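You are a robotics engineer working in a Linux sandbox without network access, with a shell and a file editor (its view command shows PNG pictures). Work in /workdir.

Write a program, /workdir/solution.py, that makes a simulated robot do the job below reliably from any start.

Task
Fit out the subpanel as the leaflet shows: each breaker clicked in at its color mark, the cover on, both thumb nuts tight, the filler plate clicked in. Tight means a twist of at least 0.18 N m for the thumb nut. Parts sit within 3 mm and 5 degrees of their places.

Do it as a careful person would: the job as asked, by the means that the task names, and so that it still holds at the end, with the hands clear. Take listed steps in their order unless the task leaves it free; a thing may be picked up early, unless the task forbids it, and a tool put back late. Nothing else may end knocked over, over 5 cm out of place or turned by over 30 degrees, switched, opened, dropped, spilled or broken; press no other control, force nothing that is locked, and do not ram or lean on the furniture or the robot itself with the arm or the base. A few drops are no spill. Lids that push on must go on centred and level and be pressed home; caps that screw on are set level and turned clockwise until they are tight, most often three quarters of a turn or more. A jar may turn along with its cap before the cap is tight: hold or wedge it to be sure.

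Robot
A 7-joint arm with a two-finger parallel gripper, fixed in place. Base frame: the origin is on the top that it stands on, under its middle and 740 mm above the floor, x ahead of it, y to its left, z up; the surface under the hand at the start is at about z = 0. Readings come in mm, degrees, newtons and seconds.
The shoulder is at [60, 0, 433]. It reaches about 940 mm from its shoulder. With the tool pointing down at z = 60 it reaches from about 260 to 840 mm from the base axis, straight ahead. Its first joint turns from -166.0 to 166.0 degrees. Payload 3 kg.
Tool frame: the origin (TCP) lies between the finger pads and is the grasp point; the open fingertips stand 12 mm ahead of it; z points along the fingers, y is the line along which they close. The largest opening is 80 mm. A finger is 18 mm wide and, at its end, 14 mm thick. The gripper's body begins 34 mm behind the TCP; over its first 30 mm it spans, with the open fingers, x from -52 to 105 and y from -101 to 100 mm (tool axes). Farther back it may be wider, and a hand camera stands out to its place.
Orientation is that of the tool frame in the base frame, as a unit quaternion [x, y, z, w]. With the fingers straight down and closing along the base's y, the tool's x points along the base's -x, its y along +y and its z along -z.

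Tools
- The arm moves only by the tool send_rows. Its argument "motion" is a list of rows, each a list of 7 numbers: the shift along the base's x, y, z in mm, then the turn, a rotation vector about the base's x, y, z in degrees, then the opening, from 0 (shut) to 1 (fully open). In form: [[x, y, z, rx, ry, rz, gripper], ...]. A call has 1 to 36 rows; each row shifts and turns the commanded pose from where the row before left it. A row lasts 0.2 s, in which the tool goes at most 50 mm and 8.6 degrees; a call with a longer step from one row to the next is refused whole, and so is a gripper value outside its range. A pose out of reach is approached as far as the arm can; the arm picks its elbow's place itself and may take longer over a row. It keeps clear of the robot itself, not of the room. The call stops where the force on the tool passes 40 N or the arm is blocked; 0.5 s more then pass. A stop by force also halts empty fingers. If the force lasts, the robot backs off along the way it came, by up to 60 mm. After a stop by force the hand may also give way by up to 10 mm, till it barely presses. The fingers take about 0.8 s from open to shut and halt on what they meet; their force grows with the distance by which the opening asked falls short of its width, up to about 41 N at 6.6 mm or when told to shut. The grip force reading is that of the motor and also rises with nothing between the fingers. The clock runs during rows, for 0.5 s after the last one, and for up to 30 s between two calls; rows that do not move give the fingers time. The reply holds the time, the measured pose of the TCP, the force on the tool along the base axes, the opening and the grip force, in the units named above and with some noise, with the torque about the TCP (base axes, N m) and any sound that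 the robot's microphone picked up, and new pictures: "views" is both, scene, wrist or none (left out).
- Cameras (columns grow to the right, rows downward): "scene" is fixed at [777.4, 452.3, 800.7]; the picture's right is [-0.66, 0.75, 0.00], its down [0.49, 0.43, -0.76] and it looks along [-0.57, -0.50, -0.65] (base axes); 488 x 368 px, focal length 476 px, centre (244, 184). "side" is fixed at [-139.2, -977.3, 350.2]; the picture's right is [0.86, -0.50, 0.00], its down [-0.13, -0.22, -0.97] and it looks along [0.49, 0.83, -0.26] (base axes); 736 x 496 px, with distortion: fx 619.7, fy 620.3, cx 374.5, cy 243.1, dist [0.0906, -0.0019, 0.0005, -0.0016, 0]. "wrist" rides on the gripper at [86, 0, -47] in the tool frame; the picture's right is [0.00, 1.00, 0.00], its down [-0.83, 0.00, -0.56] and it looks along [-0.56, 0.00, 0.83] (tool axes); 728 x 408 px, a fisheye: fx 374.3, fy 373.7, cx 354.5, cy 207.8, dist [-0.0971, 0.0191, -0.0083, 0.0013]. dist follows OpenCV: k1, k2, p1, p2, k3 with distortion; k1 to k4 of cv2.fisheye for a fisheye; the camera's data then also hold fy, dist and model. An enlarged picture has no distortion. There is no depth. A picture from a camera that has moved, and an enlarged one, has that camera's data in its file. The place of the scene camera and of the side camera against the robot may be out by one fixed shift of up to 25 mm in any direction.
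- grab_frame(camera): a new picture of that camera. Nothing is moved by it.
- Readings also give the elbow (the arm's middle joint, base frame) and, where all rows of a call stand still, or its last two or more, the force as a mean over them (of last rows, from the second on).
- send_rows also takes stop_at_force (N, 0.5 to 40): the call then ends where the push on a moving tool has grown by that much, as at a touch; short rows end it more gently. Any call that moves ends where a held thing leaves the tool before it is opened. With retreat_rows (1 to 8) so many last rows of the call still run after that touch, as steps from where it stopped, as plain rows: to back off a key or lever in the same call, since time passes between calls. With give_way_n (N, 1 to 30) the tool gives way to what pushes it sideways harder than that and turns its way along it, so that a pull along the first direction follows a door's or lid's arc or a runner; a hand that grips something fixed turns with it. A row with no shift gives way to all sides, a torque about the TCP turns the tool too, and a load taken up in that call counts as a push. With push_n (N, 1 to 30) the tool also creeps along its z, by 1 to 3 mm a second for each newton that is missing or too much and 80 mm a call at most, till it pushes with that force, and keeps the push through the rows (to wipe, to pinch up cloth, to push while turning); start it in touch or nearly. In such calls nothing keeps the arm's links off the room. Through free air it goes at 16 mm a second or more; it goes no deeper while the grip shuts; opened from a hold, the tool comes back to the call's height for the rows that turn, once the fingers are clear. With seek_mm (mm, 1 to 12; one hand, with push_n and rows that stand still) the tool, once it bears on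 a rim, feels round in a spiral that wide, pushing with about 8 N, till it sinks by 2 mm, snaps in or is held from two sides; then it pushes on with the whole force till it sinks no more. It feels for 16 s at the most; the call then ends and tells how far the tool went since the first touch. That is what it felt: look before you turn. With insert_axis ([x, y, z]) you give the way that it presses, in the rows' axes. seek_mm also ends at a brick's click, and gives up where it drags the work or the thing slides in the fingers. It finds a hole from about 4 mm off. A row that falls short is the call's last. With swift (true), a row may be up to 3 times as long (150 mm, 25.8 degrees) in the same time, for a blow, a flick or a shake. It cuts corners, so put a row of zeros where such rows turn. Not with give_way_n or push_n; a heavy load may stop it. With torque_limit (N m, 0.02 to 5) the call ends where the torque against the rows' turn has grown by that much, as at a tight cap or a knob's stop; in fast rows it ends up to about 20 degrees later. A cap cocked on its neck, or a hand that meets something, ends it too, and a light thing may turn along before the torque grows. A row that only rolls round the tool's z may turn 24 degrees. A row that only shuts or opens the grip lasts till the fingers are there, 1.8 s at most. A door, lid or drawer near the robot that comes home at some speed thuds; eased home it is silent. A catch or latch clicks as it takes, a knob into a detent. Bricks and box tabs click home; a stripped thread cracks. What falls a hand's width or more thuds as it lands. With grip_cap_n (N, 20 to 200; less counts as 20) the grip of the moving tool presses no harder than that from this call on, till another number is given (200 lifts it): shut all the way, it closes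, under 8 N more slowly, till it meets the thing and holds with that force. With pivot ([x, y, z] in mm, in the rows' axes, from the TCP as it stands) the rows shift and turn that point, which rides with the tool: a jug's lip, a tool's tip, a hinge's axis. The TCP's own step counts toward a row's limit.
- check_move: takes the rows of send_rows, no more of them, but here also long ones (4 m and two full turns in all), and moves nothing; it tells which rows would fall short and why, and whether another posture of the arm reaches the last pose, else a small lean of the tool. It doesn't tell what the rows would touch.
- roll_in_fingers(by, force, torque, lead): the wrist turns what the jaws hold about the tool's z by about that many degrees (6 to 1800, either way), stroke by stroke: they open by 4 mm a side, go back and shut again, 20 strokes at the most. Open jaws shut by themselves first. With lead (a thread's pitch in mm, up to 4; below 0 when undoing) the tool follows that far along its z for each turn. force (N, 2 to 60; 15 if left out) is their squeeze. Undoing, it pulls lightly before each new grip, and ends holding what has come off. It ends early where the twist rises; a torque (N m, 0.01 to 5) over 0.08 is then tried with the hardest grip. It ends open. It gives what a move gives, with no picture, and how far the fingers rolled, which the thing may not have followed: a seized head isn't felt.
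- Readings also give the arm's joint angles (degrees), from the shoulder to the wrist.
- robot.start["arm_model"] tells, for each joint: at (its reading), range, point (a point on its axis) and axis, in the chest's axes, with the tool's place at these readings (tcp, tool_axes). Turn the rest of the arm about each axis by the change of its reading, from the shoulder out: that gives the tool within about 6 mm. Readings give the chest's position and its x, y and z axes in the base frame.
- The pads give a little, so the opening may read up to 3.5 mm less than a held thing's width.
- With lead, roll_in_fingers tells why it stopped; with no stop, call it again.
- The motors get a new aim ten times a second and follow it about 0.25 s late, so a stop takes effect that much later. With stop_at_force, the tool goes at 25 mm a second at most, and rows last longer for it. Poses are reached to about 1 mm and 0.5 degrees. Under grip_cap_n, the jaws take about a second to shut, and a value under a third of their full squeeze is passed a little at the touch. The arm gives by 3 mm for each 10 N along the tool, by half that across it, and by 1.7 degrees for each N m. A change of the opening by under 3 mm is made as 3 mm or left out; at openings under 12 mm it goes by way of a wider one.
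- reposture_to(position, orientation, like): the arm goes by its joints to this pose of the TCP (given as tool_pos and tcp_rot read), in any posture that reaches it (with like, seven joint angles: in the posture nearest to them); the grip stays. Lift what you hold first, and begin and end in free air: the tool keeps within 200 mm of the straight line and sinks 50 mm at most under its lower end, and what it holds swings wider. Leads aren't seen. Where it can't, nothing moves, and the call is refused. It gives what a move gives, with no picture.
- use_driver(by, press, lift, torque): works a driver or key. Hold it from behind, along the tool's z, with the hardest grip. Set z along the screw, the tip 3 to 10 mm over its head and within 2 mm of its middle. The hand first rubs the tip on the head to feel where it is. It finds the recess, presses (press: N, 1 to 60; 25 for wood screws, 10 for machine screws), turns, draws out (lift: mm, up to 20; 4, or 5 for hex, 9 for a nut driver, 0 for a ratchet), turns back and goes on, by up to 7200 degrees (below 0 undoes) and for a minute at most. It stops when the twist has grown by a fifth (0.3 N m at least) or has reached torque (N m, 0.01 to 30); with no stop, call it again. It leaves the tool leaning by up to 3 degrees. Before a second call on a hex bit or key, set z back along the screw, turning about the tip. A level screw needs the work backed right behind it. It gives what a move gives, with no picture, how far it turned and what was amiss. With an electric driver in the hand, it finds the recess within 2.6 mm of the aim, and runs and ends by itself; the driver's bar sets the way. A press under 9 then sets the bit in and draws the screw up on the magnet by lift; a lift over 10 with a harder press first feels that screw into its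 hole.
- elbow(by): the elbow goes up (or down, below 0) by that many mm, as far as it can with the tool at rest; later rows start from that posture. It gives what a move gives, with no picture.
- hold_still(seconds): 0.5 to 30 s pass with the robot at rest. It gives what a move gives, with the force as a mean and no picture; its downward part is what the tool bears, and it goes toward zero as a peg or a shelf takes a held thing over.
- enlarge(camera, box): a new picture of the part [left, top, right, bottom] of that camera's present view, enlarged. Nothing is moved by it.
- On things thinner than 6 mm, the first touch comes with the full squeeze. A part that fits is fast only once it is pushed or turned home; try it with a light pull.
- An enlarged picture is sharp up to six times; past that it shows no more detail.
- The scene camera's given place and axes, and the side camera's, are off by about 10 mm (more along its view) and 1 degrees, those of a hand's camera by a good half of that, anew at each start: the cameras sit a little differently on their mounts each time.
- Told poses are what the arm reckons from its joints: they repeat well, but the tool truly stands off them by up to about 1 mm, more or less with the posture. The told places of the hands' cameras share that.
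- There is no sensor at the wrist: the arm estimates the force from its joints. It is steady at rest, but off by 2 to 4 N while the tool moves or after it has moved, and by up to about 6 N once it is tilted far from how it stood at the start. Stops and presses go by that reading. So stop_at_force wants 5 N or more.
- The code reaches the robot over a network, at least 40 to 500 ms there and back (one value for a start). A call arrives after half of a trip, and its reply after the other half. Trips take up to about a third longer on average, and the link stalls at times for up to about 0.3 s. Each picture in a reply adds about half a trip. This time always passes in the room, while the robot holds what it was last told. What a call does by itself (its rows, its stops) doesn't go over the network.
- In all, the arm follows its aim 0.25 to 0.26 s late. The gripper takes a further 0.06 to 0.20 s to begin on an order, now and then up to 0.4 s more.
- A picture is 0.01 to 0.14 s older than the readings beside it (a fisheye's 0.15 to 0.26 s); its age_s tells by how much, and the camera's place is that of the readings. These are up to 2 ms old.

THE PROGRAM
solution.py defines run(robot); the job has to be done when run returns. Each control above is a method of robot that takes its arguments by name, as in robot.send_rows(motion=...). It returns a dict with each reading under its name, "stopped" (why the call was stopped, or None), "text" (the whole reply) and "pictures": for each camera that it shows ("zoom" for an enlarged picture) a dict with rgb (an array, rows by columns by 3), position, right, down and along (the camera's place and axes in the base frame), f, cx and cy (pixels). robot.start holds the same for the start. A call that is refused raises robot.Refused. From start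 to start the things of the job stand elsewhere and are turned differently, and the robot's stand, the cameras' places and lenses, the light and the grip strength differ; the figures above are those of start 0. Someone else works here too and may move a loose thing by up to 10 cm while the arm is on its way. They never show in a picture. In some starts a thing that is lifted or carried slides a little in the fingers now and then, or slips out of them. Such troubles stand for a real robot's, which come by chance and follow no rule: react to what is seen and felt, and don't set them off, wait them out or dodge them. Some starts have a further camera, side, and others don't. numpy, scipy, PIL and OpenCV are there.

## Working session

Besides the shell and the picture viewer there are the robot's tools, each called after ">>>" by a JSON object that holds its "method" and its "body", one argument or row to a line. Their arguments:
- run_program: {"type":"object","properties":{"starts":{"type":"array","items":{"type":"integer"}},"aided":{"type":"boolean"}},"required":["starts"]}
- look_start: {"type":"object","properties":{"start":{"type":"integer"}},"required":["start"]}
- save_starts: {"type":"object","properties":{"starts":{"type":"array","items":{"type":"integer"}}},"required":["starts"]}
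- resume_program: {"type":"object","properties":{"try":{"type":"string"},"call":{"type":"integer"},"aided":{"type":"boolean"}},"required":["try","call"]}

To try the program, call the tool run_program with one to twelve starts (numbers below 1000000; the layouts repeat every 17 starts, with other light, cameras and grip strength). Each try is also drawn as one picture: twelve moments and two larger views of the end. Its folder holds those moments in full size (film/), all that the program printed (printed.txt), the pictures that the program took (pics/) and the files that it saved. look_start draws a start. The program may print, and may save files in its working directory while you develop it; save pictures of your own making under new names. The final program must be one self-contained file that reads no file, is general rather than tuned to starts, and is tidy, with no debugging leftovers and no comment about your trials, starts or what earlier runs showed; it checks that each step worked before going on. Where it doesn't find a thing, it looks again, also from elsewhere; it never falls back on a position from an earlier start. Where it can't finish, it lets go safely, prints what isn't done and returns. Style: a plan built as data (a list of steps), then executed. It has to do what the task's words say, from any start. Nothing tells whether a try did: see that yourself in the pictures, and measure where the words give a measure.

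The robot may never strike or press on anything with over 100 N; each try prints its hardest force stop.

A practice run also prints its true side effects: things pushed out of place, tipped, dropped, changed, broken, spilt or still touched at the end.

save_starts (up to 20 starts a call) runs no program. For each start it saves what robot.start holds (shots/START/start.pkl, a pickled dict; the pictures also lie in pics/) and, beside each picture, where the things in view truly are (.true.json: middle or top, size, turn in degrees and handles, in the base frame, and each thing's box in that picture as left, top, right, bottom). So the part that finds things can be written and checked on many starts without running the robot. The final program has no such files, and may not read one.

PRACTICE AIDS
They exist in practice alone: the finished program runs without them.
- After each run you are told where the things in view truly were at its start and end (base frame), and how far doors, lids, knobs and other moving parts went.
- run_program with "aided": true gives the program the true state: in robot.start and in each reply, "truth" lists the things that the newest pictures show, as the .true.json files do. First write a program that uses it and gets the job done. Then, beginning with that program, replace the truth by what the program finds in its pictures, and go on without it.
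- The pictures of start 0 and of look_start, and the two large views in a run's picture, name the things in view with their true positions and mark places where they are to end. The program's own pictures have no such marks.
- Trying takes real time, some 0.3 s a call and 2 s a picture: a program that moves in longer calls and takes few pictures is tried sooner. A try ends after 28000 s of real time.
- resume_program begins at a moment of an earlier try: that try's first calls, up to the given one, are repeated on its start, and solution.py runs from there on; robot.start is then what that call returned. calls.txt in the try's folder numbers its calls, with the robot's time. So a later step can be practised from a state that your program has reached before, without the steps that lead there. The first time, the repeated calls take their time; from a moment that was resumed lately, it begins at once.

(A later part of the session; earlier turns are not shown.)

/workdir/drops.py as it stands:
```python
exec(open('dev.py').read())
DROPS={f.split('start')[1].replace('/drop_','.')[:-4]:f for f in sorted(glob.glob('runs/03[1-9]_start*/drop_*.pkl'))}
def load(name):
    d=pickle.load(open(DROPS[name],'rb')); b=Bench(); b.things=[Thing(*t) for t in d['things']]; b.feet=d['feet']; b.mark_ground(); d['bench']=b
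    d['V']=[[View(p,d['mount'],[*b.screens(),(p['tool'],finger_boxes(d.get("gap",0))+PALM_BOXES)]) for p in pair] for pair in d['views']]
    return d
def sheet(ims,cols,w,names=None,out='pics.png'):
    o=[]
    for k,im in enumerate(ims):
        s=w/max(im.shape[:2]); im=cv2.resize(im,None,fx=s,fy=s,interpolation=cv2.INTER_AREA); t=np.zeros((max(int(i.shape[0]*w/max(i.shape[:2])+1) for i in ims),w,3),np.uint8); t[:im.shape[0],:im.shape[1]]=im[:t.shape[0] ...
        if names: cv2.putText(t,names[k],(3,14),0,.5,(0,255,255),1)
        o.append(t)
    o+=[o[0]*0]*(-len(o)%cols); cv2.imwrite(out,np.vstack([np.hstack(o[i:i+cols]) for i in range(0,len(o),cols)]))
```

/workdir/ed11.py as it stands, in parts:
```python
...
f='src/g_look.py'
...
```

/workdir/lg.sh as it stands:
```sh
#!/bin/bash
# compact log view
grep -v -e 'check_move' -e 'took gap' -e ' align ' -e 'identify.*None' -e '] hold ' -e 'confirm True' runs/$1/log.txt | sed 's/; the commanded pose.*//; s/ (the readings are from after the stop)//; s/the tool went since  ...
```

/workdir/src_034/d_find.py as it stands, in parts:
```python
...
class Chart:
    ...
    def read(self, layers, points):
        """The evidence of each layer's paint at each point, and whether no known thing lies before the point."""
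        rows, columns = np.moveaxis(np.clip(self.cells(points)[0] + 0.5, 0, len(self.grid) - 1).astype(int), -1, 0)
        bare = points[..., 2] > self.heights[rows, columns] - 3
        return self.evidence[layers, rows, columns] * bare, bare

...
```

>>> {"method": "run_program", "body": {
  "starts": [7000,7001,7002,7003,7004,7005,7006,7007,7008,7009,7010,7011]
}}

```text
start 7000: the program ran to its end; ended at 2502 s after 1347 calls; force stops 13, the hardest at 40 N; side effects: none; picture: runs/034_start7000/film.png
truly, at the start (base frame, mm): subpanel cover middle [42.0, 307.0, 13.0], turned 2.0 degrees; fifteen-amp breaker middle [468.0, 92.0, 12.0], turned -149.0 degrees; twenty-amp breaker middle [585.0, 170.0, 12.0], turned 117.0 degrees; double breaker middle [579.0, 432.0, 25.0], turned 92.0 degrees; twenty-amp breaker middle [599.0, 278.0, 12.0], turned 13.0 degrees; fifteen-amp breaker middle [767.0, 372.0, 37.0], turned -25.0 degrees; ground fault breaker middle [711.0, 112.0, 12.0], turned 97.0 degrees; thumb nut middle [862.0, 87.0, 8.0], turned 128.0 degrees; thumb nut middle [875.0, 198.0, 8.0], turned -171.0 degrees; filler plate middle [804.0, 273.0, 13.0], turned -32.0 degrees; subpanel leaflet middle [421.0, 612.0, 133.0], turned 1.0 degrees
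truly, at the end (base frame, mm): subpanel cover middle [351.0, 311.0, 105.0], turned 0.0 degrees; fifteen-amp breaker middle [388.0, 280.0, 77.0], turned 0.0 degrees; twenty-amp breaker middle [363.0, 280.0, 78.0], turned 0.0 degrees; double breaker middle [325.0, 280.0, 77.0], turned 0.0 degrees; twenty-amp breaker middle [287.0, 280.0, 78.0], turned 0.0 degrees; fifteen-amp breaker middle [261.0, 280.0, 77.0], turned 0.0 degrees; ground fault breaker middle [414.0, 280.0, 77.0], turned 0.0 degrees; thumb nut middle [245.0, 372.0, 103.0], turned 123.0 degrees; thumb nut middle [455.0, 371.0, 103.0], turned 161.0 degrees; filler plate middle [439.0, 280.0, 101.0], turned 0.0 degrees; subpanel leaflet middle [421.0, 612.0, 133.0], turned 1.0 degrees

start 7001: the program ran to its end; ended at 1115 s after 639 calls; force stops 0; side effects: none; picture: runs/034_start7001/film.png
truly, at the start (base frame, mm): subpanel cover middle [12.0, -299.0, 13.0], turned -12.0 degrees; fifteen-amp breaker middle [439.0, -433.0, 12.0], turned -129.0 degrees; twenty-amp breaker middle [623.0, -264.0, 12.0], turned 19.0 degrees; double breaker middle [546.0, -143.0, 25.0], turned -132.0 degrees; twenty-amp breaker middle [634.0, -162.0, 12.0], turned -44.0 degrees; fifteen-amp breaker middle [719.0, -141.0, 12.0], turned 38.0 degrees; ground fault breaker middle [564.0, -380.0, 12.0], turned -140.0 degrees; thumb nut middle [726.0, -431.0, 8.0], turned -86.0 degrees; thumb nut middle [745.0, -339.0, 8.0], turned 138.0 degrees; filler plate middle [741.0, -38.0, 13.0], turned -95.0 degrees
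truly, at the end (base frame, mm): subpanel cover middle [351.0, -190.0, 105.0], turned 0.0 degrees; fifteen-amp breaker middle [261.0, -220.0, 77.0], turned 0.0 degrees; twenty-amp breaker middle [287.0, -220.0, 78.0], turned 0.0 degrees; double breaker middle [325.0, -220.0, 77.0], turned 0.0 degrees; twenty-amp breaker middle [363.0, -220.0, 78.0], turned 0.0 degrees; fifteen-amp breaker middle [388.0, -220.0, 77.0], turned 0.0 degrees; ground fault breaker middle [413.0, -220.0, 77.0], turned 1.0 degrees; thumb nut middle [455.0, -128.0, 103.0], turned -102.0 degrees; thumb nut middle [245.0, -128.0, 103.0], turned 126.0 degrees; filler plate middle [440.0, -220.0, 101.0], turned -180.0 degrees; subpanel leaflet middle [460.0, 83.0, 133.0], turned 6.0 degrees
truly, parts that move: auger drill chuck turns from 0 (shut) to 360 (open) degrees: 0 at the start, 0 to 0 on the way, 0 at the end; cordless heat gun trigger slides from 0 (shut) to 8 (open) mm: -0 at the start, -0 to -0 on the way, -0 at the end

start 7002: the program ran to its end; ended at 892 s after 558 calls; force stops 0; side effects: none; picture: runs/034_start7002/film.png
truly, at the start (base frame, mm): subpanel cover middle [16.0, 302.0, 13.0], turned 7.0 degrees; fifteen-amp breaker middle [521.0, 86.0, 12.0], turned -45.0 degrees; twenty-amp breaker middle [624.0, 151.0, 38.0], turned 19.0 degrees; double breaker middle [568.0, 358.0, 25.0], turned -78.0 degrees; twenty-amp breaker middle [677.0, 249.0, 38.0], turned -18.0 degrees; fifteen-amp breaker middle [701.0, 407.0, 37.0], turned 13.0 degrees; ground fault breaker middle [734.0, 125.0, 12.0], turned 176.0 degrees; thumb nut middle [747.0, 288.0, 8.0], turned 103.0 degrees; thumb nut middle [831.0, 126.0, 8.0], turned 96.0 degrees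; filler plate middle [839.0, 217.0, 13.0], turned 139.0 degrees; subpanel leaflet middle [443.0, 548.0, 133.0], turned 2.0 degrees
truly, at the end (base frame, mm): subpanel cover middle [350.0, 260.0, 105.0], turned 0.0 degrees; fifteen-amp breaker middle [388.0, 230.0, 77.0], turned 0.0 degrees; twenty-amp breaker middle [286.0, 230.0, 78.0], turned 0.0 degrees; double breaker middle [325.0, 230.0, 77.0], turned 0.0 degrees; twenty-amp breaker middle [363.0, 230.0, 78.0], turned 0.0 degrees; fifteen-amp breaker middle [261.0, 230.0, 77.0], turned 0.0 degrees; ground fault breaker middle [413.0, 230.0, 77.0], turned 0.0 degrees; thumb nut middle [245.0, 322.0, 103.0], turned 91.0 degrees; thumb nut middle [455.0, 322.0, 103.0], turned 75.0 degrees; filler plate middle [439.0, 230.0, 101.0], turned 179.0 degrees; subpanel leaflet middle [443.0, 548.0, 133.0], turned 2.0 degrees
truly, parts that move: cordless heat gun trigger slides from 0 (shut) to 8 (open) mm: -0 at the start, -0 to -0 on the way, -0 at the end

start 7003: the program ran to its end; ended at 1283 s after 676 calls; force stops 1, the hardest at 40 N; side effects: none; picture: runs/034_start7003/film.png
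truly, at the start (base frame, mm): subpanel cover middle [256.0, 104.0, 13.0], turned -98.0 degrees; fifteen-amp breaker middle [272.0, -495.0, 12.0], turned 16.0 degrees; twenty-amp breaker middle [60.0, -414.0, 12.0], turned 102.0 degrees; double breaker middle [388.0, -462.0, 25.0], turned 57.0 degrees; twenty-amp breaker middle [314.0, -594.0, 38.0], turned -107.0 degrees; fifteen-amp breaker middle [281.0, -677.0, 12.0], turned -54.0 degrees; ground fault breaker middle [161.0, -632.0, 12.0], turned -27.0 degrees; thumb nut middle [236.0, -583.0, 8.0], turned 53.0 degrees; thumb nut middle [96.0, -775.0, 8.0], turned 138.0 degrees; filler plate middle [397.0, -606.0, 13.0], turned -173.0 degrees
truly, at the end (base frame, mm): subpanel cover middle [310.0, -250.0, 105.0], turned -90.0 degrees; fifteen-amp breaker middle [280.0, -161.0, 77.0], turned -91.0 degrees; twenty-amp breaker middle [280.0, -263.0, 78.0], turned -90.0 degrees; double breaker middle [280.0, -225.0, 77.0], turned -90.0 degrees; twenty-amp breaker middle [280.0, -187.0, 78.0], turned -90.0 degrees; fifteen-amp breaker middle [280.0, -288.0, 77.0], turned -90.0 degrees; ground fault breaker middle [280.0, -314.0, 77.0], turned -90.0 degrees; thumb nut middle [372.0, -145.0, 103.0], turned -48.0 degrees; thumb nut middle [372.0, -355.0, 103.0], turned 22.0 degrees; filler plate middle [280.0, -339.0, 101.0], turned -90.0 degrees; subpanel leaflet middle [591.0, -297.0, 133.0], turned -87.0 degrees
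truly, parts that move: cordless heat gun trigger slides from 0 (shut) to 8 (open) mm: -0 at the start, -0 to -0 on the way, -0 at the end

start 7004: the program ran to its end; ended at 985 s after 543 calls; force stops 0; side effects: none; picture: runs/034_start7004/film.png
truly, at the start (base frame, mm): subpanel cover middle [279.0, 275.0, 13.0], turned -91.0 degrees; fifteen-amp breaker middle [137.0, -273.0, 37.0], turned -75.0 degrees; twenty-amp breaker middle [247.0, -337.0, 12.0], turned -93.0 degrees; double breaker middle [411.0, -265.0, 37.0], turned -87.0 degrees; twenty-amp breaker middle [375.0, -375.0, 12.0], turned 164.0 degrees; fifteen-amp breaker middle [493.0, -396.0, 12.0], turned -10.0 degrees; ground fault breaker middle [183.0, -428.0, 37.0], turned -80.0 degrees; thumb nut middle [127.0, -514.0, 8.0], turned 18.0 degrees; thumb nut middle [377.0, -587.0, 8.0], turned 95.0 degrees; filler plate middle [233.0, -579.0, 13.0], turned 115.0 degrees; subpanel leaflet middle [572.0, -111.0, 133.0], turned -89.0 degrees
truly, at the end (base frame, mm): subpanel cover middle [310.0, -50.0, 105.0], turned -90.0 degrees; fifteen-amp breaker middle [280.0, 39.0, 77.0], turned -91.0 degrees; twenty-amp breaker middle [280.0, 13.0, 78.0], turned -91.0 degrees; double breaker middle [280.0, -25.0, 77.0], turned -91.0 degrees; twenty-amp breaker middle [280.0, -63.0, 78.0], turned -91.0 degrees; fifteen-amp breaker middle [280.0, -88.0, 77.0], turned -90.0 degrees; ground fault breaker middle [280.0, -114.0, 77.0], turned -90.0 degrees; thumb nut middle [372.0, -155.0, 103.0], turned -95.0 degrees; thumb nut middle [372.0, 55.0, 103.0], turned -11.0 degrees; filler plate middle [280.0, -138.0, 101.0], turned 90.0 degrees; subpanel leaflet middle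 [572.0, -111.0, 133.0], turned -89.0 degrees
truly, parts that move: cordless heat gun trigger slides from 0 (shut) to 8 (open) mm: -0 at the start, -0 to -0 on the way, -0 at the end; auger drill chuck turns from 0 (shut) to 360 (open) degrees: 0 at the start, 0 to 0 on the way, 0 at the end

start 7005: the program ran to its end; ended at 1187 s after 625 calls; force stops 2, the hardest at 40 N; side effects: none; picture: runs/034_start7005/film.png
truly, at the start (base frame, mm): subpanel cover middle [318.0, 210.0, 13.0], turned -110.0 degrees; fifteen-amp breaker middle [135.0, -310.0, 12.0], turned 42.0 degrees; twenty-amp breaker middle [217.0, -433.0, 12.0], turned -45.0 degrees; double breaker middle [365.0, -408.0, 37.0], turned -74.0 degrees; twenty-amp breaker middle [328.0, -502.0, 38.0], turned -86.0 degrees; fifteen-amp breaker middle [445.0, -521.0, 12.0], turned 120.0 degrees; ground fault breaker middle [209.0, -580.0, 12.0], turned -105.0 degrees; thumb nut middle [183.0, -699.0, 8.0], turned -165.0 degrees; thumb nut middle [320.0, -706.0, 8.0], turned -166.0 degrees; filler plate middle [485.0, -641.0, 13.0], turned 49.0 degrees; subpanel leaflet middle [550.0, -202.0, 133.0], turned -90.0 degrees; cordless heat gun trigger middle [885.0, -124.0, 302.0], slid to -0.0 (shut 0.0, open 8.0); cordless heat gun middle [874.0, -106.0, 286.0], turned 120.0 degrees
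truly, at the end (base frame, mm): subpanel cover middle [310.0, -149.0, 105.0], turned -90.0 degrees; fifteen-amp breaker middle [280.0, -61.0, 77.0], turned -91.0 degrees; twenty-amp breaker middle [280.0, -163.0, 78.0], turned -91.0 degrees; double breaker middle [280.0, -125.0, 77.0], turned -91.0 degrees; twenty-amp breaker middle [280.0, -87.0, 78.0], turned -91.0 degrees; fifteen-amp breaker middle [280.0, -188.0, 77.0], turned -91.0 degrees; ground fault breaker middle [280.0, -214.0, 77.0], turned -90.0 degrees; thumb nut middle [372.0, -255.0, 103.0], turned 86.0 degrees; thumb nut middle [372.0, -45.0, 103.0], turned 90.0 degrees; filler plate middle [280.0, -238.0, 101.0], turned 90.0 degrees; subpanel leaflet middle [550.0, -202.0, 133.0], turned -90.0 degrees
truly, parts that move: cordless heat gun trigger slides from 0 (shut) to 8 (open) mm: -0 at the start, -0 to -0 on the way, -0 at the end; auger drill chuck turns from 0 (shut) to 360 (open) degrees: 0 at the start, 0 to 0 on the way, 0 at the end

start 7006: the program ran to its end; ended at 1067 s after 639 calls; force stops 0; side effects: none; picture: runs/034_start7006/film.png
truly, at the start (base frame, mm): subpanel cover middle [271.0, 45.0, 13.0], turned -92.0 degrees; fifteen-amp breaker middle [261.0, -518.0, 12.0], turned -61.0 degrees; twenty-amp breaker middle [142.0, -547.0, 38.0], turned -65.0 degrees; double breaker middle [395.0, -497.0, 25.0], turned 166.0 degrees; twenty-amp breaker middle [400.0, -591.0, 12.0], turned 122.0 degrees; fifteen-amp breaker middle [421.0, -693.0, 12.0], turned 111.0 degrees; ground fault breaker middle [257.0, -663.0, 12.0], turned 28.0 degrees; thumb nut middle [179.0, -720.0, 8.0], turned 160.0 degrees; thumb nut middle [353.0, -774.0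, 8.0], turned 3.0 degrees; filler plate middle [498.0, -720.0, 13.0], turned 169.0 degrees; subpanel leaflet middle [584.0, -327.0, 133.0], turned -93.0 degrees
truly, at the end (base frame, mm): subpanel cover middle [310.0, -301.0, 105.0], turned -90.0 degrees; fifteen-amp breaker middle [280.0, -338.0, 77.0], turned -90.0 degrees; twenty-amp breaker middle [280.0, -237.0, 78.0], turned -90.0 degrees; double breaker middle [280.0, -275.0, 77.0], turned -90.0 degrees; twenty-amp breaker middle [280.0, -313.0, 78.0], turned -90.0 degrees; fifteen-amp breaker middle [280.0, -211.0, 77.0], turned -90.0 degrees; ground fault breaker middle [280.0, -364.0, 77.0], turned -90.0 degrees; thumb nut middle [372.0, -195.0, 103.0], turned 32.0 degrees; thumb nut middle [372.0, -405.0, 103.0], turned -105.0 degrees; filler plate middle [279.0, -390.0, 101.0], turned 90.0 degrees; subpanel leaflet middle [584.0, -327.0, 133.0], turned -93.0 degrees
truly, parts that move: cordless heat gun trigger slides from 0 (shut) to 8 (open) mm: -0 at the start, -0 to -0 on the way, -0 at the end

start 7007: the program ran to its end; ended at 1409 s after 696 calls; force stops 0; side effects: none; picture: runs/034_start7007/film.png
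truly, at the start (base frame, mm): subpanel cover middle [289.0, 187.0, 13.0], turned -120.0 degrees; fifteen-amp breaker middle [175.0, -340.0, 12.0], turned 118.0 degrees; twenty-amp breaker middle [228.0, -498.0, 12.0], turned -116.0 degrees; double breaker middle [336.0, -364.0, 25.0], turned 56.0 degrees; twenty-amp breaker middle [369.0, -495.0, 38.0], turned -118.0 degrees; fifteen-amp breaker middle [472.0, -460.0, 37.0], turned -96.0 degrees; ground fault breaker middle [86.0, -526.0, 12.0], turned -54.0 degrees; thumb nut middle [119.0, -624.0, 8.0], turned 94.0 degrees; thumb nut middle [395.0, -686.0, 8.0], turned 152.0 degrees; filler plate middle [485.0, -535.0, 13.0], turned 92.0 degrees; subpanel leaflet middle [593.0, -154.0, 133.0], turned -94.0 degrees
truly, at the end (base frame, mm): subpanel cover middle [289.0, 187.0, 13.0], turned -120.0 degrees; fifteen-amp breaker middle [280.0, -188.0, 77.0], turned -90.0 degrees; twenty-amp breaker middle [280.0, -87.0, 78.0], turned -90.0 degrees; double breaker middle [280.0, -125.0, 77.0], turned -90.0 degrees; twenty-amp breaker middle [290.0, -461.0, 12.0], turned 114.0 degrees; fifteen-amp breaker middle [280.0, -61.0, 77.0], turned -90.0 degrees; ground fault breaker middle [280.0, -214.0, 77.0], turned -90.0 degrees; thumb nut middle [119.0, -624.0, 8.0], turned 94.0 degrees; thumb nut middle [395.0, -686.0, 8.0], turned 152.0 degrees; filler plate middle [485.0, -535.0, 13.0], turned 92.0 degrees; subpanel leaflet middle [593.0, -154.0, 133.0], turned -94.0 degrees
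truly, parts that move: cordless heat gun trigger slides from 0 (shut) to 8 (open) mm: -0 at the start, -0 to -0 on the way, -0 at the end; auger drill chuck turns from 0 (shut) to 360 (open) degrees: 0 at the start, 0 to 0 on the way, 0 at the end

start 7008: the program ran to its end; ended at 1102 s after 625 calls; force stops 0; side effects: none; picture: runs/034_start7008/film.png
truly, at the start (base frame, mm): subpanel cover middle [235.0, 509.0, 13.0], turned -77.0 degrees; fifteen-amp breaker middle [199.0, -81.0, 12.0], turned -159.0 degrees; twenty-amp breaker middle [320.0, -132.0, 12.0], turned 102.0 degrees; double breaker middle [442.0, -59.0, 25.0], turned -51.0 degrees; twenty-amp breaker middle [490.0, -173.0, 12.0], turned -105.0 degrees; fifteen-amp breaker middle [350.0, -257.0, 12.0], turned -130.0 degrees; ground fault breaker middle [239.0, -247.0, 12.0], turned 120.0 degrees; thumb nut middle [120.0, -252.0, 8.0], turned 161.0 degrees; thumb nut middle [215.0, -380.0, 8.0], turned 157.0 degrees; filler plate middle [430.0, -274.0, 13.0], turned 179.0 degrees; subpanel leaflet middle [608.0, 147.0, 133.0], turned -91.0 degrees; cordless heat gun trigger middle [885.0, 176.0, 302.0], slid to -0.0 (shut 0.0, open 8.0); cordless heat gun middle [874.0, 194.0, 286.0], turned 120.0 degrees
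truly, at the end (base frame, mm): subpanel cover middle [310.0, 150.0, 105.0], turned -90.0 degrees; fifteen-amp breaker middle [280.0, 112.0, 77.0], turned -90.0 degrees; twenty-amp breaker middle [280.0, 137.0, 78.0], turned -90.0 degrees; double breaker middle [280.0, 175.0, 77.0], turned -90.0 degrees; twenty-amp breaker middle [280.0, 213.0, 78.0], turned -89.0 degrees; fifteen-amp breaker middle [280.0, 239.0, 77.0], turned -90.0 degrees; ground fault breaker middle [280.0, 86.0, 77.0], turned -90.0 degrees; thumb nut middle [372.0, 45.0, 103.0], turned 52.0 degrees; thumb nut middle [372.0, 255.0, 103.0], turned 65.0 degrees; filler plate middle [280.0, 61.0, 101.0], turned -90.0 degrees; subpanel leaflet middle [608.0, 147.0, 133.0], turned -91.0 degrees
truly, parts that move: cordless heat gun trigger slides from 0 (shut) to 8 (open) mm: -0 at the start, -0 to -0 on the way, -0 at the end; auger drill chuck turns from 0 (shut) to 360 (open) degrees: 0 at the start, 0 to 0 on the way, 0 at the end

start 7009: the program ran to its end; ended at 1294 s after 696 calls; force stops 0; side effects: none; picture: runs/034_start7009/film.png
truly, at the start (base frame, mm): subpanel cover middle [7.0, 339.0, 13.0], turned -15.0 degrees; fifteen-amp breaker middle [521.0, 117.0, 12.0], turned 90.0 degrees; twenty-amp breaker middle [617.0, 155.0, 38.0], turned -1.0 degrees; double breaker middle [549.0, 335.0, 25.0], turned -98.0 degrees; twenty-amp breaker middle [665.0, 335.0, 38.0], turned -19.0 degrees; fifteen-amp breaker middle [737.0, 512.0, 12.0], turned 125.0 degrees; ground fault breaker middle [713.0, 171.0, 12.0], turned -97.0 degrees; thumb nut middle [864.0, 205.0, 8.0], turned 165.0 degrees; thumb nut middle [796.0, 279.0, 8.0], turned 23.0 degrees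; filler plate middle [771.0, 356.0, 13.0], turned 140.0 degrees; subpanel leaflet middle [296.0, 608.0, 133.0], turned -1.0 degrees
truly, at the end (base frame, mm): subpanel cover middle [350.0, 310.0, 105.0], turned 0.0 degrees; fifteen-amp breaker middle [261.0, 280.0, 77.0], turned 0.0 degrees; twenty-amp breaker middle [287.0, 280.0, 78.0], turned 0.0 degrees; double breaker middle [325.0, 280.0, 77.0], turned 0.0 degrees; twenty-amp breaker middle [363.0, 280.0, 78.0], turned 0.0 degrees; fifteen-amp breaker middle [388.0, 280.0, 77.0], turned -1.0 degrees; ground fault breaker middle [414.0, 280.0, 77.0], turned 0.0 degrees; thumb nut middle [455.0, 372.0, 103.0], turned 146.0 degrees; thumb nut middle [245.0, 372.0, 103.0], turned 3.0 degrees; filler plate middle [439.0, 280.0, 101.0], turned 179.0 degrees; subpanel leaflet middle [296.0, 608.0, 133.0], turned -1.0 degrees

start 7010: the program ran to its end; ended at 1135 s after 607 calls; force stops 2, the hardest at 40 N; side effects: none; picture: runs/034_start7010/film.png
truly, at the start (base frame, mm): subpanel cover middle [243.0, 105.0, 13.0], turned -89.0 degrees; fifteen-amp breaker middle [125.0, -424.0, 12.0], turned 76.0 degrees; twenty-amp breaker middle [248.0, -552.0, 38.0], turned -89.0 degrees; double breaker middle [357.0, -470.0, 25.0], turned 53.0 degrees; twenty-amp breaker middle [351.0, -567.0, 38.0], turned -79.0 degrees; fifteen-amp breaker middle [467.0, -592.0, 12.0], turned 89.0 degrees; ground fault breaker middle [112.0, -551.0, 37.0], turned -58.0 degrees; thumb nut middle [217.0, -597.0, 8.0], turned -164.0 degrees; thumb nut middle [362.0, -623.0, 8.0], turned 133.0 degrees; filler plate middle [393.0, -765.0, 13.0], turned -77.0 degrees
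truly, at the end (base frame, mm): subpanel cover middle [310.0, -250.0, 105.0], turned -90.0 degrees; fifteen-amp breaker middle [280.0, -161.0, 77.0], turned -90.0 degrees; twenty-amp breaker middle [280.0, -187.0, 78.0], turned -90.0 degrees; double breaker middle [280.0, -225.0, 77.0], turned -90.0 degrees; twenty-amp breaker middle [280.0, -263.0, 78.0], turned -90.0 degrees; fifteen-amp breaker middle [280.0, -288.0, 77.0], turned -90.0 degrees; ground fault breaker middle [280.0, -314.0, 77.0], turned -90.0 degrees; thumb nut middle [372.0, -145.0, 103.0], turned 90.0 degrees; thumb nut middle [372.0, -355.0, 103.0], turned 21.0 degrees; filler plate middle [280.0, -339.0, 101.0], turned -91.0 degrees; subpanel leaflet middle [554.0, -268.0, 133.0], turned -85.0 degrees
truly, parts that move: cordless heat gun trigger slides from 0 (shut) to 8 (open) mm: -0 at the start, -0 to -0 on the way, -0 at the end

start 7011: the program ran to its end; ended at 1189 s after 624 calls; force stops 0; side effects: none; picture: runs/034_start7011/film.png
truly, at the start (base frame, mm): subpanel cover middle [257.0, 203.0, 13.0], turned -76.0 degrees; fifteen-amp breaker middle [69.0, -326.0, 12.0], turned -44.0 degrees; twenty-amp breaker middle [120.0, -462.0, 12.0], turned 82.0 degrees; double breaker middle [373.0, -390.0, 25.0], turned 49.0 degrees; twenty-amp breaker middle [252.0, -475.0, 38.0], turned -98.0 degrees; fifteen-amp breaker middle [442.0, -506.0, 12.0], turned 110.0 degrees; ground fault breaker middle [265.0, -352.0, 12.0], turned 47.0 degrees; thumb nut middle [107.0, -553.0, 8.0], turned -147.0 degrees; thumb nut middle [212.0, -537.0, 8.0], turned 104.0 degrees; filler plate middle [343.0, -491.0, 13.0], turned -156.0 degrees; subpanel leaflet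 middle [561.0, -195.0, 133.0], turned -87.0 degrees
truly, at the end (base frame, mm): subpanel cover middle [309.0, -150.0, 105.0], turned -90.0 degrees; fifteen-amp breaker middle [280.0, -61.0, 77.0], turned -90.0 degrees; twenty-amp breaker middle [280.0, -163.0, 78.0], turned -90.0 degrees; double breaker middle [280.0, -125.0, 77.0], turned -90.0 degrees; twenty-amp breaker middle [280.0, -87.0, 78.0], turned -90.0 degrees; fifteen-amp breaker middle [280.0, -188.0, 77.0], turned -90.0 degrees; ground fault breaker middle [280.0, -214.0, 77.0], turned -90.0 degrees; thumb nut middle [372.0, -255.0, 103.0], turned 105.0 degrees; thumb nut middle [372.0, -45.0, 103.0], turned 2.0 degrees; filler plate middle [279.0, -239.0, 101.0], turned -90.0 degrees; subpanel leaflet middle [561.0, -195.0, 133.0], turned -87.0 degrees
truly, parts that move: cordless heat gun trigger slides from 0 (shut) to 8 (open) mm: -0 at the start, -0 to -0 on the way, -0 at the end; auger drill chuck turns from 0 (shut) to 360 (open) degrees: 0 at the start, 0 to 0 on the way, 0 at the end
```

```bash
cd /workdir; for s in runs/034_start*; do echo "== $s"; grep -v '^\[\|^ ' $s/log.txt | cut -c1-150; done; bash lg.sh 034_start7007 170 | grep -v 'identify' | head -120
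```

```text
== runs/034_start7000
the green breaker at slot 3: stopped in row 18: the held thing left the tool
the blue breaker at slot 6: stopped in row 5: the held thing left the tool
the blue breaker at slot 6: stopped in row 13: the held thing left the tool
the blue breaker at slot 6: stopped in row 6: the held thing left the tool
the right thumb nut: stopped in row 4: the held thing left the tool
the right thumb nut: its thread does not take
the right thumb nut: its thread does not take
the right thumb nut: its thread does not take
LEFT [] ['tightening a thumb nut, which is on its thread but never withstood the twist']
== runs/034_start7001
the red breaker at slot 2: stopped in row 34: the held thing left the tool
the yellow breaker at slot 7: stopped in row 11: the held thing left the tool
LEFT [] []
== runs/034_start7002
LEFT [] []
== runs/034_start7003
the green breaker at slot 3: it met something hard
the red breaker at slot 5: it slipped out of the fingers
the yellow breaker at slot 7: it has slid in the fingers
the filler plate: stopped in row 11: the held thing left the tool
LEFT [] []
== runs/034_start7004
LEFT [] []
== runs/034_start7005
the cover: the fingers did not close on it
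the cover: it is not where it was
LEFT [] []
== runs/034_start7006
LEFT [] []
== runs/034_start7007
the blue breaker at slot 1: stopped in row 4: the held thing left the tool
the red breaker at slot 2: stopped in row 13: the held thing left the tool
the red breaker at slot 5: stopped in row 4: the held thing left the tool
the red breaker at slot 5: it met something before it was down on the bench
the red breaker at slot 5: the fingers did not close on it
the red breaker at slot 5: it met something before it was down on the bench
the red breaker at slot 5: stopped in row 4: the held thing left the tool
the red breaker at slot 5: it met something before it was down on the bench
the red breaker at slot 5: it met something before it was down on the bench
the red breaker at slot 5: it met something before it was down on the bench
the red breaker at slot 5: it met something before it was down on the bench
the red breaker at slot 5: it met something before it was down on the bench
the red breaker at slot 5: it met something before it was down on the bench
the red breaker at slot 5: it met something before it was down on the bench
the red breaker at slot 5: stopped in row 9: the held thing left the tool
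Traceback (most recent call last):
<run_path>.Trouble: stopped in row 9: the held thing left the tool

During handling of the above exception, another exception occurred:

Traceback (most recent call last):
RuntimeError: too many recoveries

LEFT ['the red breaker at slot 5', 'pressing the breakers home', 'the cover', 'the left thumb nut', 'the right thumb nut', 'the filler plate', 'the la
== runs/034_start7008
LEFT [] []
== runs/034_start7009
the yellow breaker at slot 7: the fingers did not close on it
LEFT [] []
== runs/034_start7010
the cover: it met something hard
the left thumb nut: it met something hard
LEFT [] []
== runs/034_start7011
the red breaker at slot 5: stopped in row 1: the force on the tool changed by as much as was asked
LEFT [] []
[5 t7 p1] found panel [ 305.78 -141.63   52.37] -89.8 [0.73 0.39] 
[8 t11 p2] found leaflet [ 572.06 -145.74  139.41] -93.0 [0.86 0.48] 
[27 t48 p9] found cover [289.99 187.39  12.51] -120.0 [0.87 0.77] 
[43 t72 p21] LEG the blue breaker at slot 1 stage cost 48 tilt 0 w 42 [ 474. -462.   37.] -> [ 125. -275.    0.] [  9.  72. -66. 104.  76.  63.   8.] 2.6s
      #55 ['the held thing left the tool
the blue breaker at slot 1: the held thing left the tool
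[56 t98 p22] RECOVER
[62 t104 p24] seek blue breaker ['blue breaker'] -> [] [(([ 178., -341.,   12.]), False), (([ 476., -463.,   37.]), False)]
[62 t104 p24] LEG the blue breaker at slot 1 stage cost 51 tilt 0 w 42 [ 476. -463.   37.] -> [ 125. -275.    0.] [  -8.   51.  -42.  106.   49.   43. -168.] 2.4s
[79 t145 p26] lower 6.89 off [-0.54  1.04] [ 0.7 -0.3  1.5]
[82 t148 p26] LEG the blue breaker at slot 1 final cost 74 tilt 0 w 42 [ 125. -275.   37.] -> [280. -61.  40.] [-98.  23.  33. 150. 130. -16. -48.] 0.2s
      #101 ['went: [0.5, -0.2, -1.1]', 'heard: snap', 'sank
[101 t189 p28] feel True off [-0.64  0.4   0.  ]
[107 t197 p28] STEP the blue breaker at slot 1 True real 688
[107 t197 p28] LEG the red breaker at slot 2 stage cost 40 tilt 13 w 42 [ 230. -500.   12.] -> [ 125. -250.    0.] [-103.   34.   24.  125.   -2.   29. -112.] 3.8s
[124 t237 p30] lower 1.01 off [ 0.94 -0.41] [ 0.4  2.5 -2.8]
[127 t241 p30] LEG the red breaker at slot 2 final cost 51 tilt 0 w 42 [ 125. -250.   38.] -> [279. -86.  40.] [ -64.   20.  -22.  152. -142.  -12. -152.] 0.6s
      #139 ['the held thing left the tool
the red breaker at slot 2: the held thing left the tool
[140 t265 p31] RECOVER
[152 t283 p34] rummage [279. -99.] 180 3 0.23 [273.1 -99.6  84.4] [ 0.38 -0.13  0.91] 
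[161 t311 p37] rummage [ 273. -100.] 88 3 0.33 [ 273.5 -100.1   85.9] [ 0.38 -0.15  0.91] 
[161 t311 p37] seek red breaker ['red breaker'] -> [] [(([ 371., -497.,   38.]), False), (([ 273., -100.,   86.]), True)]
[161 t311 p37] LEG the red breaker at slot 2 final cost 28 tilt 24 w 42 [ 273. -100.   86.] -> [279. -86.  40.] [ 27.  21. -11. 153. 141. -26. -40.] 0.1s
      #179 ['went: [0.6, 0.1, -0.8]', 'heard: snap', 'sank
[179 t363 p38] feel True off [-0.14  0.37 -0.7 ]
[185 t371 p38] STEP the red breaker at slot 2 True real 1238
[185 t371 p38] LEG the green breaker at slot 3 stage cost 39 tilt 13 w 50 [ 338. -366.   25.] -> [ 262. -475.   25.] [-29.  33. -26. 124.  26.  42.  -8.] 2.8s
[202 t407 p40] lower -0.6 off [0.25 0.5 ] [-0.1  0.  -3.2]
[205 t411 p40] LEG the green breaker at slot 3 stage cost 38 tilt 13 w 42 [ 225. -475.   25.] -> [ 100. -250.    0.] [-117.   32.   34.  138.  -16.   14.  -72.] 0.9s
[221 t442 p42] lower 0.23 off [ 0.  -0.9] [-0.8  1.4 -3.1]
[224 t446 p42] LEG the green breaker at slot 3 final cost 41 tilt 0 w 42 [ 100. -250.   37.] -> [ 279. -125.   40.] [ -71.   20.  -21.  152. -144.  -11.   24.] 0.2s
      #242 ['went: [-0.3, 1.3, 0.4]', 'sank
[242 t483 p44] feel True off [-1.64 -0.03  1.5 ]
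      #245 ['heard: snap', "changed by as much as was asked
[249 t492 p44] STEP the green breaker at slot 3 True real 1596
[249 t492 p44] LEG the red breaker at slot 5 final cost 57 tilt 0 w 42 [ 371. -497.   38.] -> [ 279. -163.   40.] [  7.  79. -73. 111.  86.  70.  16.] 0.2s
      #262 ['the held thing left the tool
the red breaker at slot 5: the held thing left the tool
[263 t515 p45] RECOVER
[269 t521 p47] seek red breaker ['red breaker'] -> [] [(([ 378., -426.,   12.]), False)]
[269 t521 p47] LEG the red breaker at slot 5 stage cost 36 tilt 13 w 42 [ 378. -426.   12.] -> [ 163. -275.   12.] [-88.  36.  32. 123. -18.  38.  48.] 2.1s
[284 t557 p49] lower 24.38 off [-0.58  0.  ] [ 0.3 -0.2 -1.2]
the red breaker at slot 5: it met something before it was down on the bench
[284 t557 p49] RECOVER
      #286 ['heard: thud', 'the held thing left the tool
[293 t571 p51] seek red breaker ['red breaker'] -> [] [(([ 382., -402.,   12.]), False)]
[293 t571 p51] LEG the red breaker at slot 5 stage cost 38 tilt 0 w 42 [ 382. -402.   12.] -> [ 158. -294.   12.] [-98.  37.  43. 131. -54.  31. -88.] 5.7s
the red breaker at slot 5: the fingers did not close on it
[304 t598 p52] RECOVER
[306 t601 p52] glance [ 385. -378.    0.]
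[313 t606 p56] LEG the red breaker at slot 5 stage cost 35 tilt 0 w 42 [ 326. -439.   12.] -> [ 163. -275.   12.] [-110.   40.   47.  131.  -59.   34.   88.] 2.7s
[328 t648 p58] lower 26.33 off [-0.14  0.01] [ 0.3 -0.2 -1.7]
the red breaker at slot 5: it met something before it was down on the bench
[328 t648 p58] RECOVER
[332 t660 p58] lower -0.27 off [ 0.37 -0.93] [-0.2  1.2  1.3]
[335 t664 p58] glance [ 102. -275.    0.]
[339 t669 p59] LEG the red breaker at slot 5 stage cost 35 tilt 0 w 42 [ 324. -440.   12.] -> [ 163. -275.   12.] [-111.   40.   48.  131.  -59.   34.   88.] 2.5s
      #351 ['the held thing left the tool
the red breaker at slot 5: the held thing left the tool
[352 t694 p60] RECOVER
[358 t700 p62] seek red breaker ['red breaker'] -> [] [(([ 324., -447.,   12.]), False)]
[358 t700 p62] LEG the red breaker at slot 5 stage cost 35 tilt 0 w 42 [ 324. -447.   12.] -> [ 163. -275.   12.] [-109.   40.   46.  130.  -57.   33.   88.] 2.8s
[373 t737 p64] lower 24.2 off [-0.35 -0.7 ] [ 1.1  1.1 -0.5]
the red breaker at slot 5: it met something before it was down on the bench
[373 t737 p64] RECOVER
[377 t749 p64] lower 0.19 off [0.94 0.19] [-1.2  1.2  0.6]
[380 t753 p64] glance [ 101. -276.    0.]
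[384 t758 p65] LEG the red breaker at slot 5 stage cost 35 tilt 0 w 42 [ 322. -446.   12.] -> [ 163. -275.   12.] [-110.   40.   46.  131.  -57.   33.   88.] 4.0s
[399 t795 p67] lower 24.1 off [-0.05 -0.2 ] [-0.2  1.6 -2.1]
the red breaker at slot 5: it met something before it was down on the bench
[399 t795 p67] RECOVER
[403 t807 p67] lower 0.1 off [-0.19  0.23] [-0.2  0.5  0.2]
[406 t811 p67] glance [ 102. -275.    0.]
[410 t816 p68] LEG the red breaker at slot 5 stage cost 35 tilt 0 w 42 [ 324. -446.   12.] -> [ 163. -275.   12.] [-109.   40.   46.  131.  -57.   33.   88.] 2.1s
[425 t850 p70] lower 26.4 off [ 0.29 -0.58] [-0.1  0.  -0.3]
the red breaker at slot 5: it met something before it was down on the bench
[425 t850 p70] RECOVER
[429 t862 p70] lower -0.3 off [ 0.46 -0.02] [0.9 0.9 2. ]
[432 t866 p70] glance [ 103. -276.    0.]
[446 t886 p74] rummage [ 323. -446.] 180 3 0.45 [ 322.3 -445.7   12.9] [ 1.    0.03 -0.  ] 
[455 t912 p77] rummage [ 322. -446.] 88 3 0.47 [ 322.7 -446.    12. ] [ 1.    0.   -0.01] 
[455 t912 p77] seek red breaker ['red breaker'] -> [] [(([ 323., -446.,   12.]), False)]
[455 t912 p77] LEG the red breaker at slot 5 stage cost 35 tilt 0 w 42 [ 323. -446.   12.] -> [ 163. -275.   12.] [-108.   39.   44.  131.  -56.   32.   88.] 1.9s
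[470 t955 p79] lower 26.74 off [ 0.19 -0.9 ] [ 1.   0.7 -0.2]
the red breaker at slot 5: it met something before it was down on the bench
[470 t955 p79] RECOVER
[474 t967 p79] lower -0.08 off [0.31 0.3 ] [0.7 0.2 0.9]
[477 t971 p79] glance [ 102. -276.    0.]
[481 t976 p80] LEG the red breaker at slot 5 stage cost 35 tilt 0 w 42 [ 324. -446.   12.] -> [ 163. -275.   12.] [-108.   39.   44.  131.  -55.   32.   88.] 2.0s
[496 t1009 p82] lower 26.57 off [-0.25 -0.45] [-0.8  1.4 -0.2]
the red breaker at slot 5: it met something before it was down on the bench
[496 t1009 p82] RECOVER
[500 t1021 p82] lower -0.16 off [0.65 1.24] [0.1 0.4 0.1]
[503 t1025 p82] glance [ 102. -276.    0.]
[507 t1031 p83] LEG the red breaker at slot 5 stage cost 35 tilt 0 w 42 [ 324. -446.   12.] -> [ 163. -275.   12.] [-107.   39.   44.  131.  -55.   32.   88.] 1.9s
[522 t1064 p85] lower 26.4 off [ 0.61 -0.12] [-0.1  0.8 -1.2]
the red breaker at slot 5: it met something before it was down on the bench
[522 t1064 p85] RECOVER
[526 t1076 p85] lower 0.05 off [ 0.44 -0.18] [ 0.5  0.9 -0.4]
[529 t1080 p85] glance [ 102. -276.    0.]
[543 t1100 p89] rummage [ 325. -445.] 180 3 0.42 [ 323.3 -445.5   12.8] [ 1.    0.04 -0.  ] 
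[552 t1125 p92] rummage [ 323. -446.] 88 3 0.47 [ 323.9 -445.8   12.7] [ 1.    0.01 -0.01] 
[552 t1125 p92] seek red breaker ['red breaker'] -> [] [(([ 324., -446.,   12.]), False)]
[552 t1125 p92] LEG the red breaker at slot 5 stage cost 35 tilt 0 w 42 [ 324. -446.   12.] -> [ 163. -275.   12.] [  1.  45. -53. 130.  65.  39.   8.] 3.3s
[567 t1171 p94] lower 24.8 off [ 0.05 -0.3 ] [-0.3  0.8 -1.9]
the red breaker at slot 5: it met something before it was down on the bench
[567 t1171 p94] RECOVER
[571 t1183 p94] lower 0.41 off [-0.17 -0.04] [-0.3 -0.2 -0.2]
[574 t1187 p94] STEP the red breaker at slot 5 False real 3603
[574 t1187 p94] LEG the blue breaker at slot 6 stage cost 25 tilt 0 w 50 [ 178. -341.   12.] -> [ 162. -375.   12.] [-70.  15.  -4. 161.  12.   5. -80.] 1.8s
[590 t1218 p96] lower -0.2 off [-0.05 -0.8 ] [0.3 2.6 0.1]
[593 t1222 p96] LEG the blue breaker at slot 6 stage cost 34 tilt 22 w 42 [ 125. -375.   12.] -> [ 125. -375.    0.] [-153.   28.   50.  157.   -2.   10. -104.] 1.5s
[609 t1253 p98] lower -0.34 off [-0.3  0.1] [ 0.6  1.4 -1. ]
[612 t1257 p98] LEG the blue breaker at slot 6 final cost 45 tilt 0 w 42 [ 125. -375.   37.] -> [ 279. -188.   40.] [-97.  33.  23. 126. 150. -26.  40.] 0.2s
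      #630 ['went: [-0.1, 3.3, 0.1]', 'sank
[630 t1293 p100] feel True off [-2.94  0.23  0.6 ]
      #635 ['heard: snap', "changed by as much as was asked
[639 t1305 p100] STEP the blue breaker at slot 6 True real 3982
[639 t1305 p100] LEG the yellow breaker at slot 7 stage cost 34 tilt 22 w 42 [  87. -528.   12.] -> [ 150. -425.    0.] [-108.   46.   24.   98.  -19.   63. -168.] 2.8s
```

```bash
cd /workdir; for s in runs/034_start*; do echo "$s $(grep -o 'real [0-9]*' $s/log.txt | tail -1) $(stat -c %y $s/log.txt | cut -c12-19)"; done; bash lg.sh 034_start7000 170 | grep -v 'identify' | awk '/LEG the left thumb/{f=1} f' | cut -c1-150 | head -150
```

```text
runs/034_start7000 real 11226 21:15:12
runs/034_start7001 real 3691 19:09:32
runs/034_start7002 real 3017 18:58:31
runs/034_start7003 real 4065 19:14:44
runs/034_start7004 real 3293 19:04:29
runs/034_start7005 real 3766 19:12:14
runs/034_start7006 real 3424 19:06:27
runs/034_start7007 real 4230 19:21:01
runs/034_start7008 real 3673 19:08:08
runs/034_start7009 real 4151 19:17:26
runs/034_start7010 real 3825 19:10:43
runs/034_start7011 real 3819 19:10:36
[433 t811 p61] LEG the left thumb nut stage cost 79 tilt 13 w 25 [862.  87.   8.] -> [ 75. 400.   0.] [ -16.   69.   35.   67.  -47.   44. -152.] 0.8s
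[450 t849 p63] lower 0.28 off [ 0.  -0.7] [ 2.4  1.9 -1.3]
[453 t853 p63] LEG the left thumb nut final cost 24 tilt 0 w 25 [ 75. 400.   8.] -> [245. 372. 101.] [ 88.  18.   0. 154.  -0.   9.  88.] 0.2s
[471 t880 p65] lower 0.2 off [0.59 0.03] [ 3.   0.9 -0.5]
      #527 ['the torque grew by the amount asked
[527 t994 p65] roll 202 20 False 174 111.2
      #532 ['the torque grew by the amount asked
[532 t1004 p65] roll 45 3 False 21 111.1
      #537 ['the torque grew by the amount asked
[537 t1010 p65] roll 45 3 False 3 110.5
      #542 ['the torque grew by the amount asked
[542 t1016 p65] roll 45 3 False 1 110.3
[546 t1023 p65] STEP the left thumb nut True real 3160
[546 t1023 p65] LEG the right thumb nut stage cost 79 tilt 35 w 25 [876. 198.   8.] -> [625. 150.   0.] [ -21.   77.   52.   75. -103.   37. -112.] 0.
[562 t1056 p67] lower -0.29 off [-1.6 -1.1] [ 3.8  3.  -1.4]
[565 t1060 p67] LEG the right thumb nut final cost 25 tilt 0 w 25 [625. 150.   8.] -> [455. 371. 101.] [ 16.  35.  -1. 118.   1.  27. -16.] 0.2s
      #577 ['the held thing left the tool
the right thumb nut: the held thing left the tool
[578 t1081 p68] RECOVER
[584 t1088 p70] seek thumb nut ['thumb nut'] -> [] [(([675., 142.,   8.]), False)]
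[584 t1088 p70] LEG the right thumb nut final cost 27 tilt 0 w 25 [675. 142.   8.] -> [455. 371. 101.] [ 14.  40.  -1. 107.   1.  33. -48.] 0.1s
[602 t1119 p72] lower 2.3 off [ 0.49 -0.37] [ 2.6  1.8 -1.2]
      #603 ['went: [-1.0, -0.4, -8.6]', 'sank
[603 t1122 p72] feel True off [-0.51 -0.47 -6.2 ]
      #652 ['passed its limit at 40 N
      #657 ['passed its limit at 40 N
      #677 ['passed its limit at 40 N
      #679 ['the torque grew by the amount asked
[679 t1260 p72] roll 94 20 False 24 107.5
      #689 ['the torque grew by the amount asked
[689 t1279 p72] roll 223 20 False 126 107.4
      #692 ['passed its limit at 40 N
      #702 ['passed its limit at 40 N
      #732 ['passed its limit at 40 N
the right thumb nut: its thread does not take
[754 t1395 p72] RECOVER
[758 t1410 p72] lower -2.7 off [ 1.87 -0.12] [ 1.9  1.6 -0.5]
[771 t1430 p75] rummage [673. 139.] 160 3 0.59 [674.2 138.7   7.3] [ 0. -0.  1.] 
[780 t1448 p78] rummage [674. 139.] 62 3 0.53 [675.4 138.8   5.7] [-0.  0.  1.] 
[780 t1448 p78] seek thumb nut ['thumb nut'] -> [] [(([675., 139.,   8.]), False)]
[780 t1448 p78] LEG the right thumb nut final cost 27 tilt 0 w 25 [675. 139.   8.] -> [455. 371. 101.] [ 13.  40.  -1. 107.   1.  33. -48.] 0.1s
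[798 t1482 p80] lower 2.2 off [-0.21  0.63] [ 2.3  2.  -2.1]
      #799 ['went: [-0.3, -0.8, -8.5]', 'sank
[799 t1484 p80] feel True off [-0.61 -0.07 -6.  ]
      #848 ['passed its limit at 40 N
      #860 ['the torque grew by the amount asked
[860 t1597 p80] roll 194 20 False 108 107.3
      #870 ['the torque grew by the amount asked
[870 t1614 p80] roll 222 20 False 55 107.5
      #898 ['passed its limit at 40 N
      #906 ['passed its limit at 40 N
      #928 ['passed its limit at 40 N
the right thumb nut: its thread does not take
[950 t1761 p80] RECOVER
[954 t1777 p80] lower -2.6 off [ 0.28 -1.03] [ 1.7  2.2 -0.6]
[957 t1781 p80] LEG the right thumb nut final cost 27 tilt 0 w 25 [674. 138.   8.] -> [455. 371. 101.] [ 13.  40.  -1. 108.   1.  32. -48.] 0.2s
[974 t1807 p82] lower -4.7 off [0.09 0.23] [ 1.3  3.  -1.4]
      #1055 ['the torque grew by the amount asked
[1055 t1955 p82] roll 194 20 False 30 107.1
      #1068 ['passed its limit at 40 N
      #1098 ['passed its limit at 40 N
the right thumb nut: its thread does not take
[1125 t2076 p82] RECOVER
[1129 t2091 p82] lower -2.9 off [-0.35  0.67] [ 2.3  1.1 -0.3]
[1132 t2095 p82] LEG the right thumb nut final cost 27 tilt 0 w 25 [675. 138.   8.] -> [455. 371. 101.] [ 13.  40.  -1. 107.   1.  32. -48.] 0.2s
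[1150 t2122 p84] lower 2.63 off [0.44 0.61] [ 3.5  2.  -1.4]
      #1151 ['went: [-2.1, -3.6, -9.1]', 'sank
[1151 t2125 p84] feel True off [-1.66 -2.9  -6.57]
      #1190 ['passed its limit at 40 N
      #1202 ['the torque grew by the amount asked
[1202 t2220 p84] roll 197 20 False 110 108.1
      #1222 ['the torque grew by the amount asked
[1222 t2258 p84] roll 199 20 False 72 108.4
      #1272 ['the torque grew by the amount asked
[1272 t2364 p84] roll 201 20 False 40 108.1
[1305 t2427 p84] STEP the right thumb nut True real 10943
[1305 t2427 p84] LEG the filler plate stage cost 43 tilt 22 w 24 [806. 273.  12.] -> [500. 125.   0.] [ 18.  58.  -1.  79.  30.  30. -64.] 1.9s
[1321 t2458 p86] lower -0.3 off [ 0.1 -0.4] [ 2.7  0.  -1.9]
[1324 t2462 p86] LEG the filler plate final cost 22 tilt 0 w 4 [500. 125.  12.] -> [439. 279.  88.] [  18.   22.   -2.  144.    3.   14. -136.] 0.1s
      #1341 ['went: [-0.5, 0.2, -1.1]', 'heard: snap', 'sank
[1341 t2494 p88] feel True off [-0.65  0.98  0.  ]
[1347 t2502 p88] STEP the filler plate True real 11226
[1347 t2502 p88] STEP the last check of the breakers catches 7 -> 7
LEFT [] ['tightening a thumb nut, which is on its thread but never withstood the twist']
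```

```bash
cd /workdir; ls runs/034_start7000 | grep -v state_ ; ls runs/034_start7000/film; python3 - <<'E'
exec(open('drops.py').read())
fs=sorted((f for f in glob.glob('runs/034_start7000/pics/*.png') if '/000_' not in f),key=lambda f:int(f.split('/')[-1].split('_')[0]))
ks=[66,67,68,70,71,72,76,77,78,79,80,82,83,84,88]
sheet([cv2.imread(fs[k-1]) for k in ks],5,300,[str(k) for k in ks])
E
```

```text
calls.txt
film
film.png
log.txt
moves.txt
pics
printed.txt
solution.py
00_0s.png
01_51s.png
02_132s.png
03_204s.png
04_403s.png
05_620s.png
06_853s.png
07_1057s.png
08_1442s.png
09_1774s.png
10_2302s.png
11_2502s.png
```

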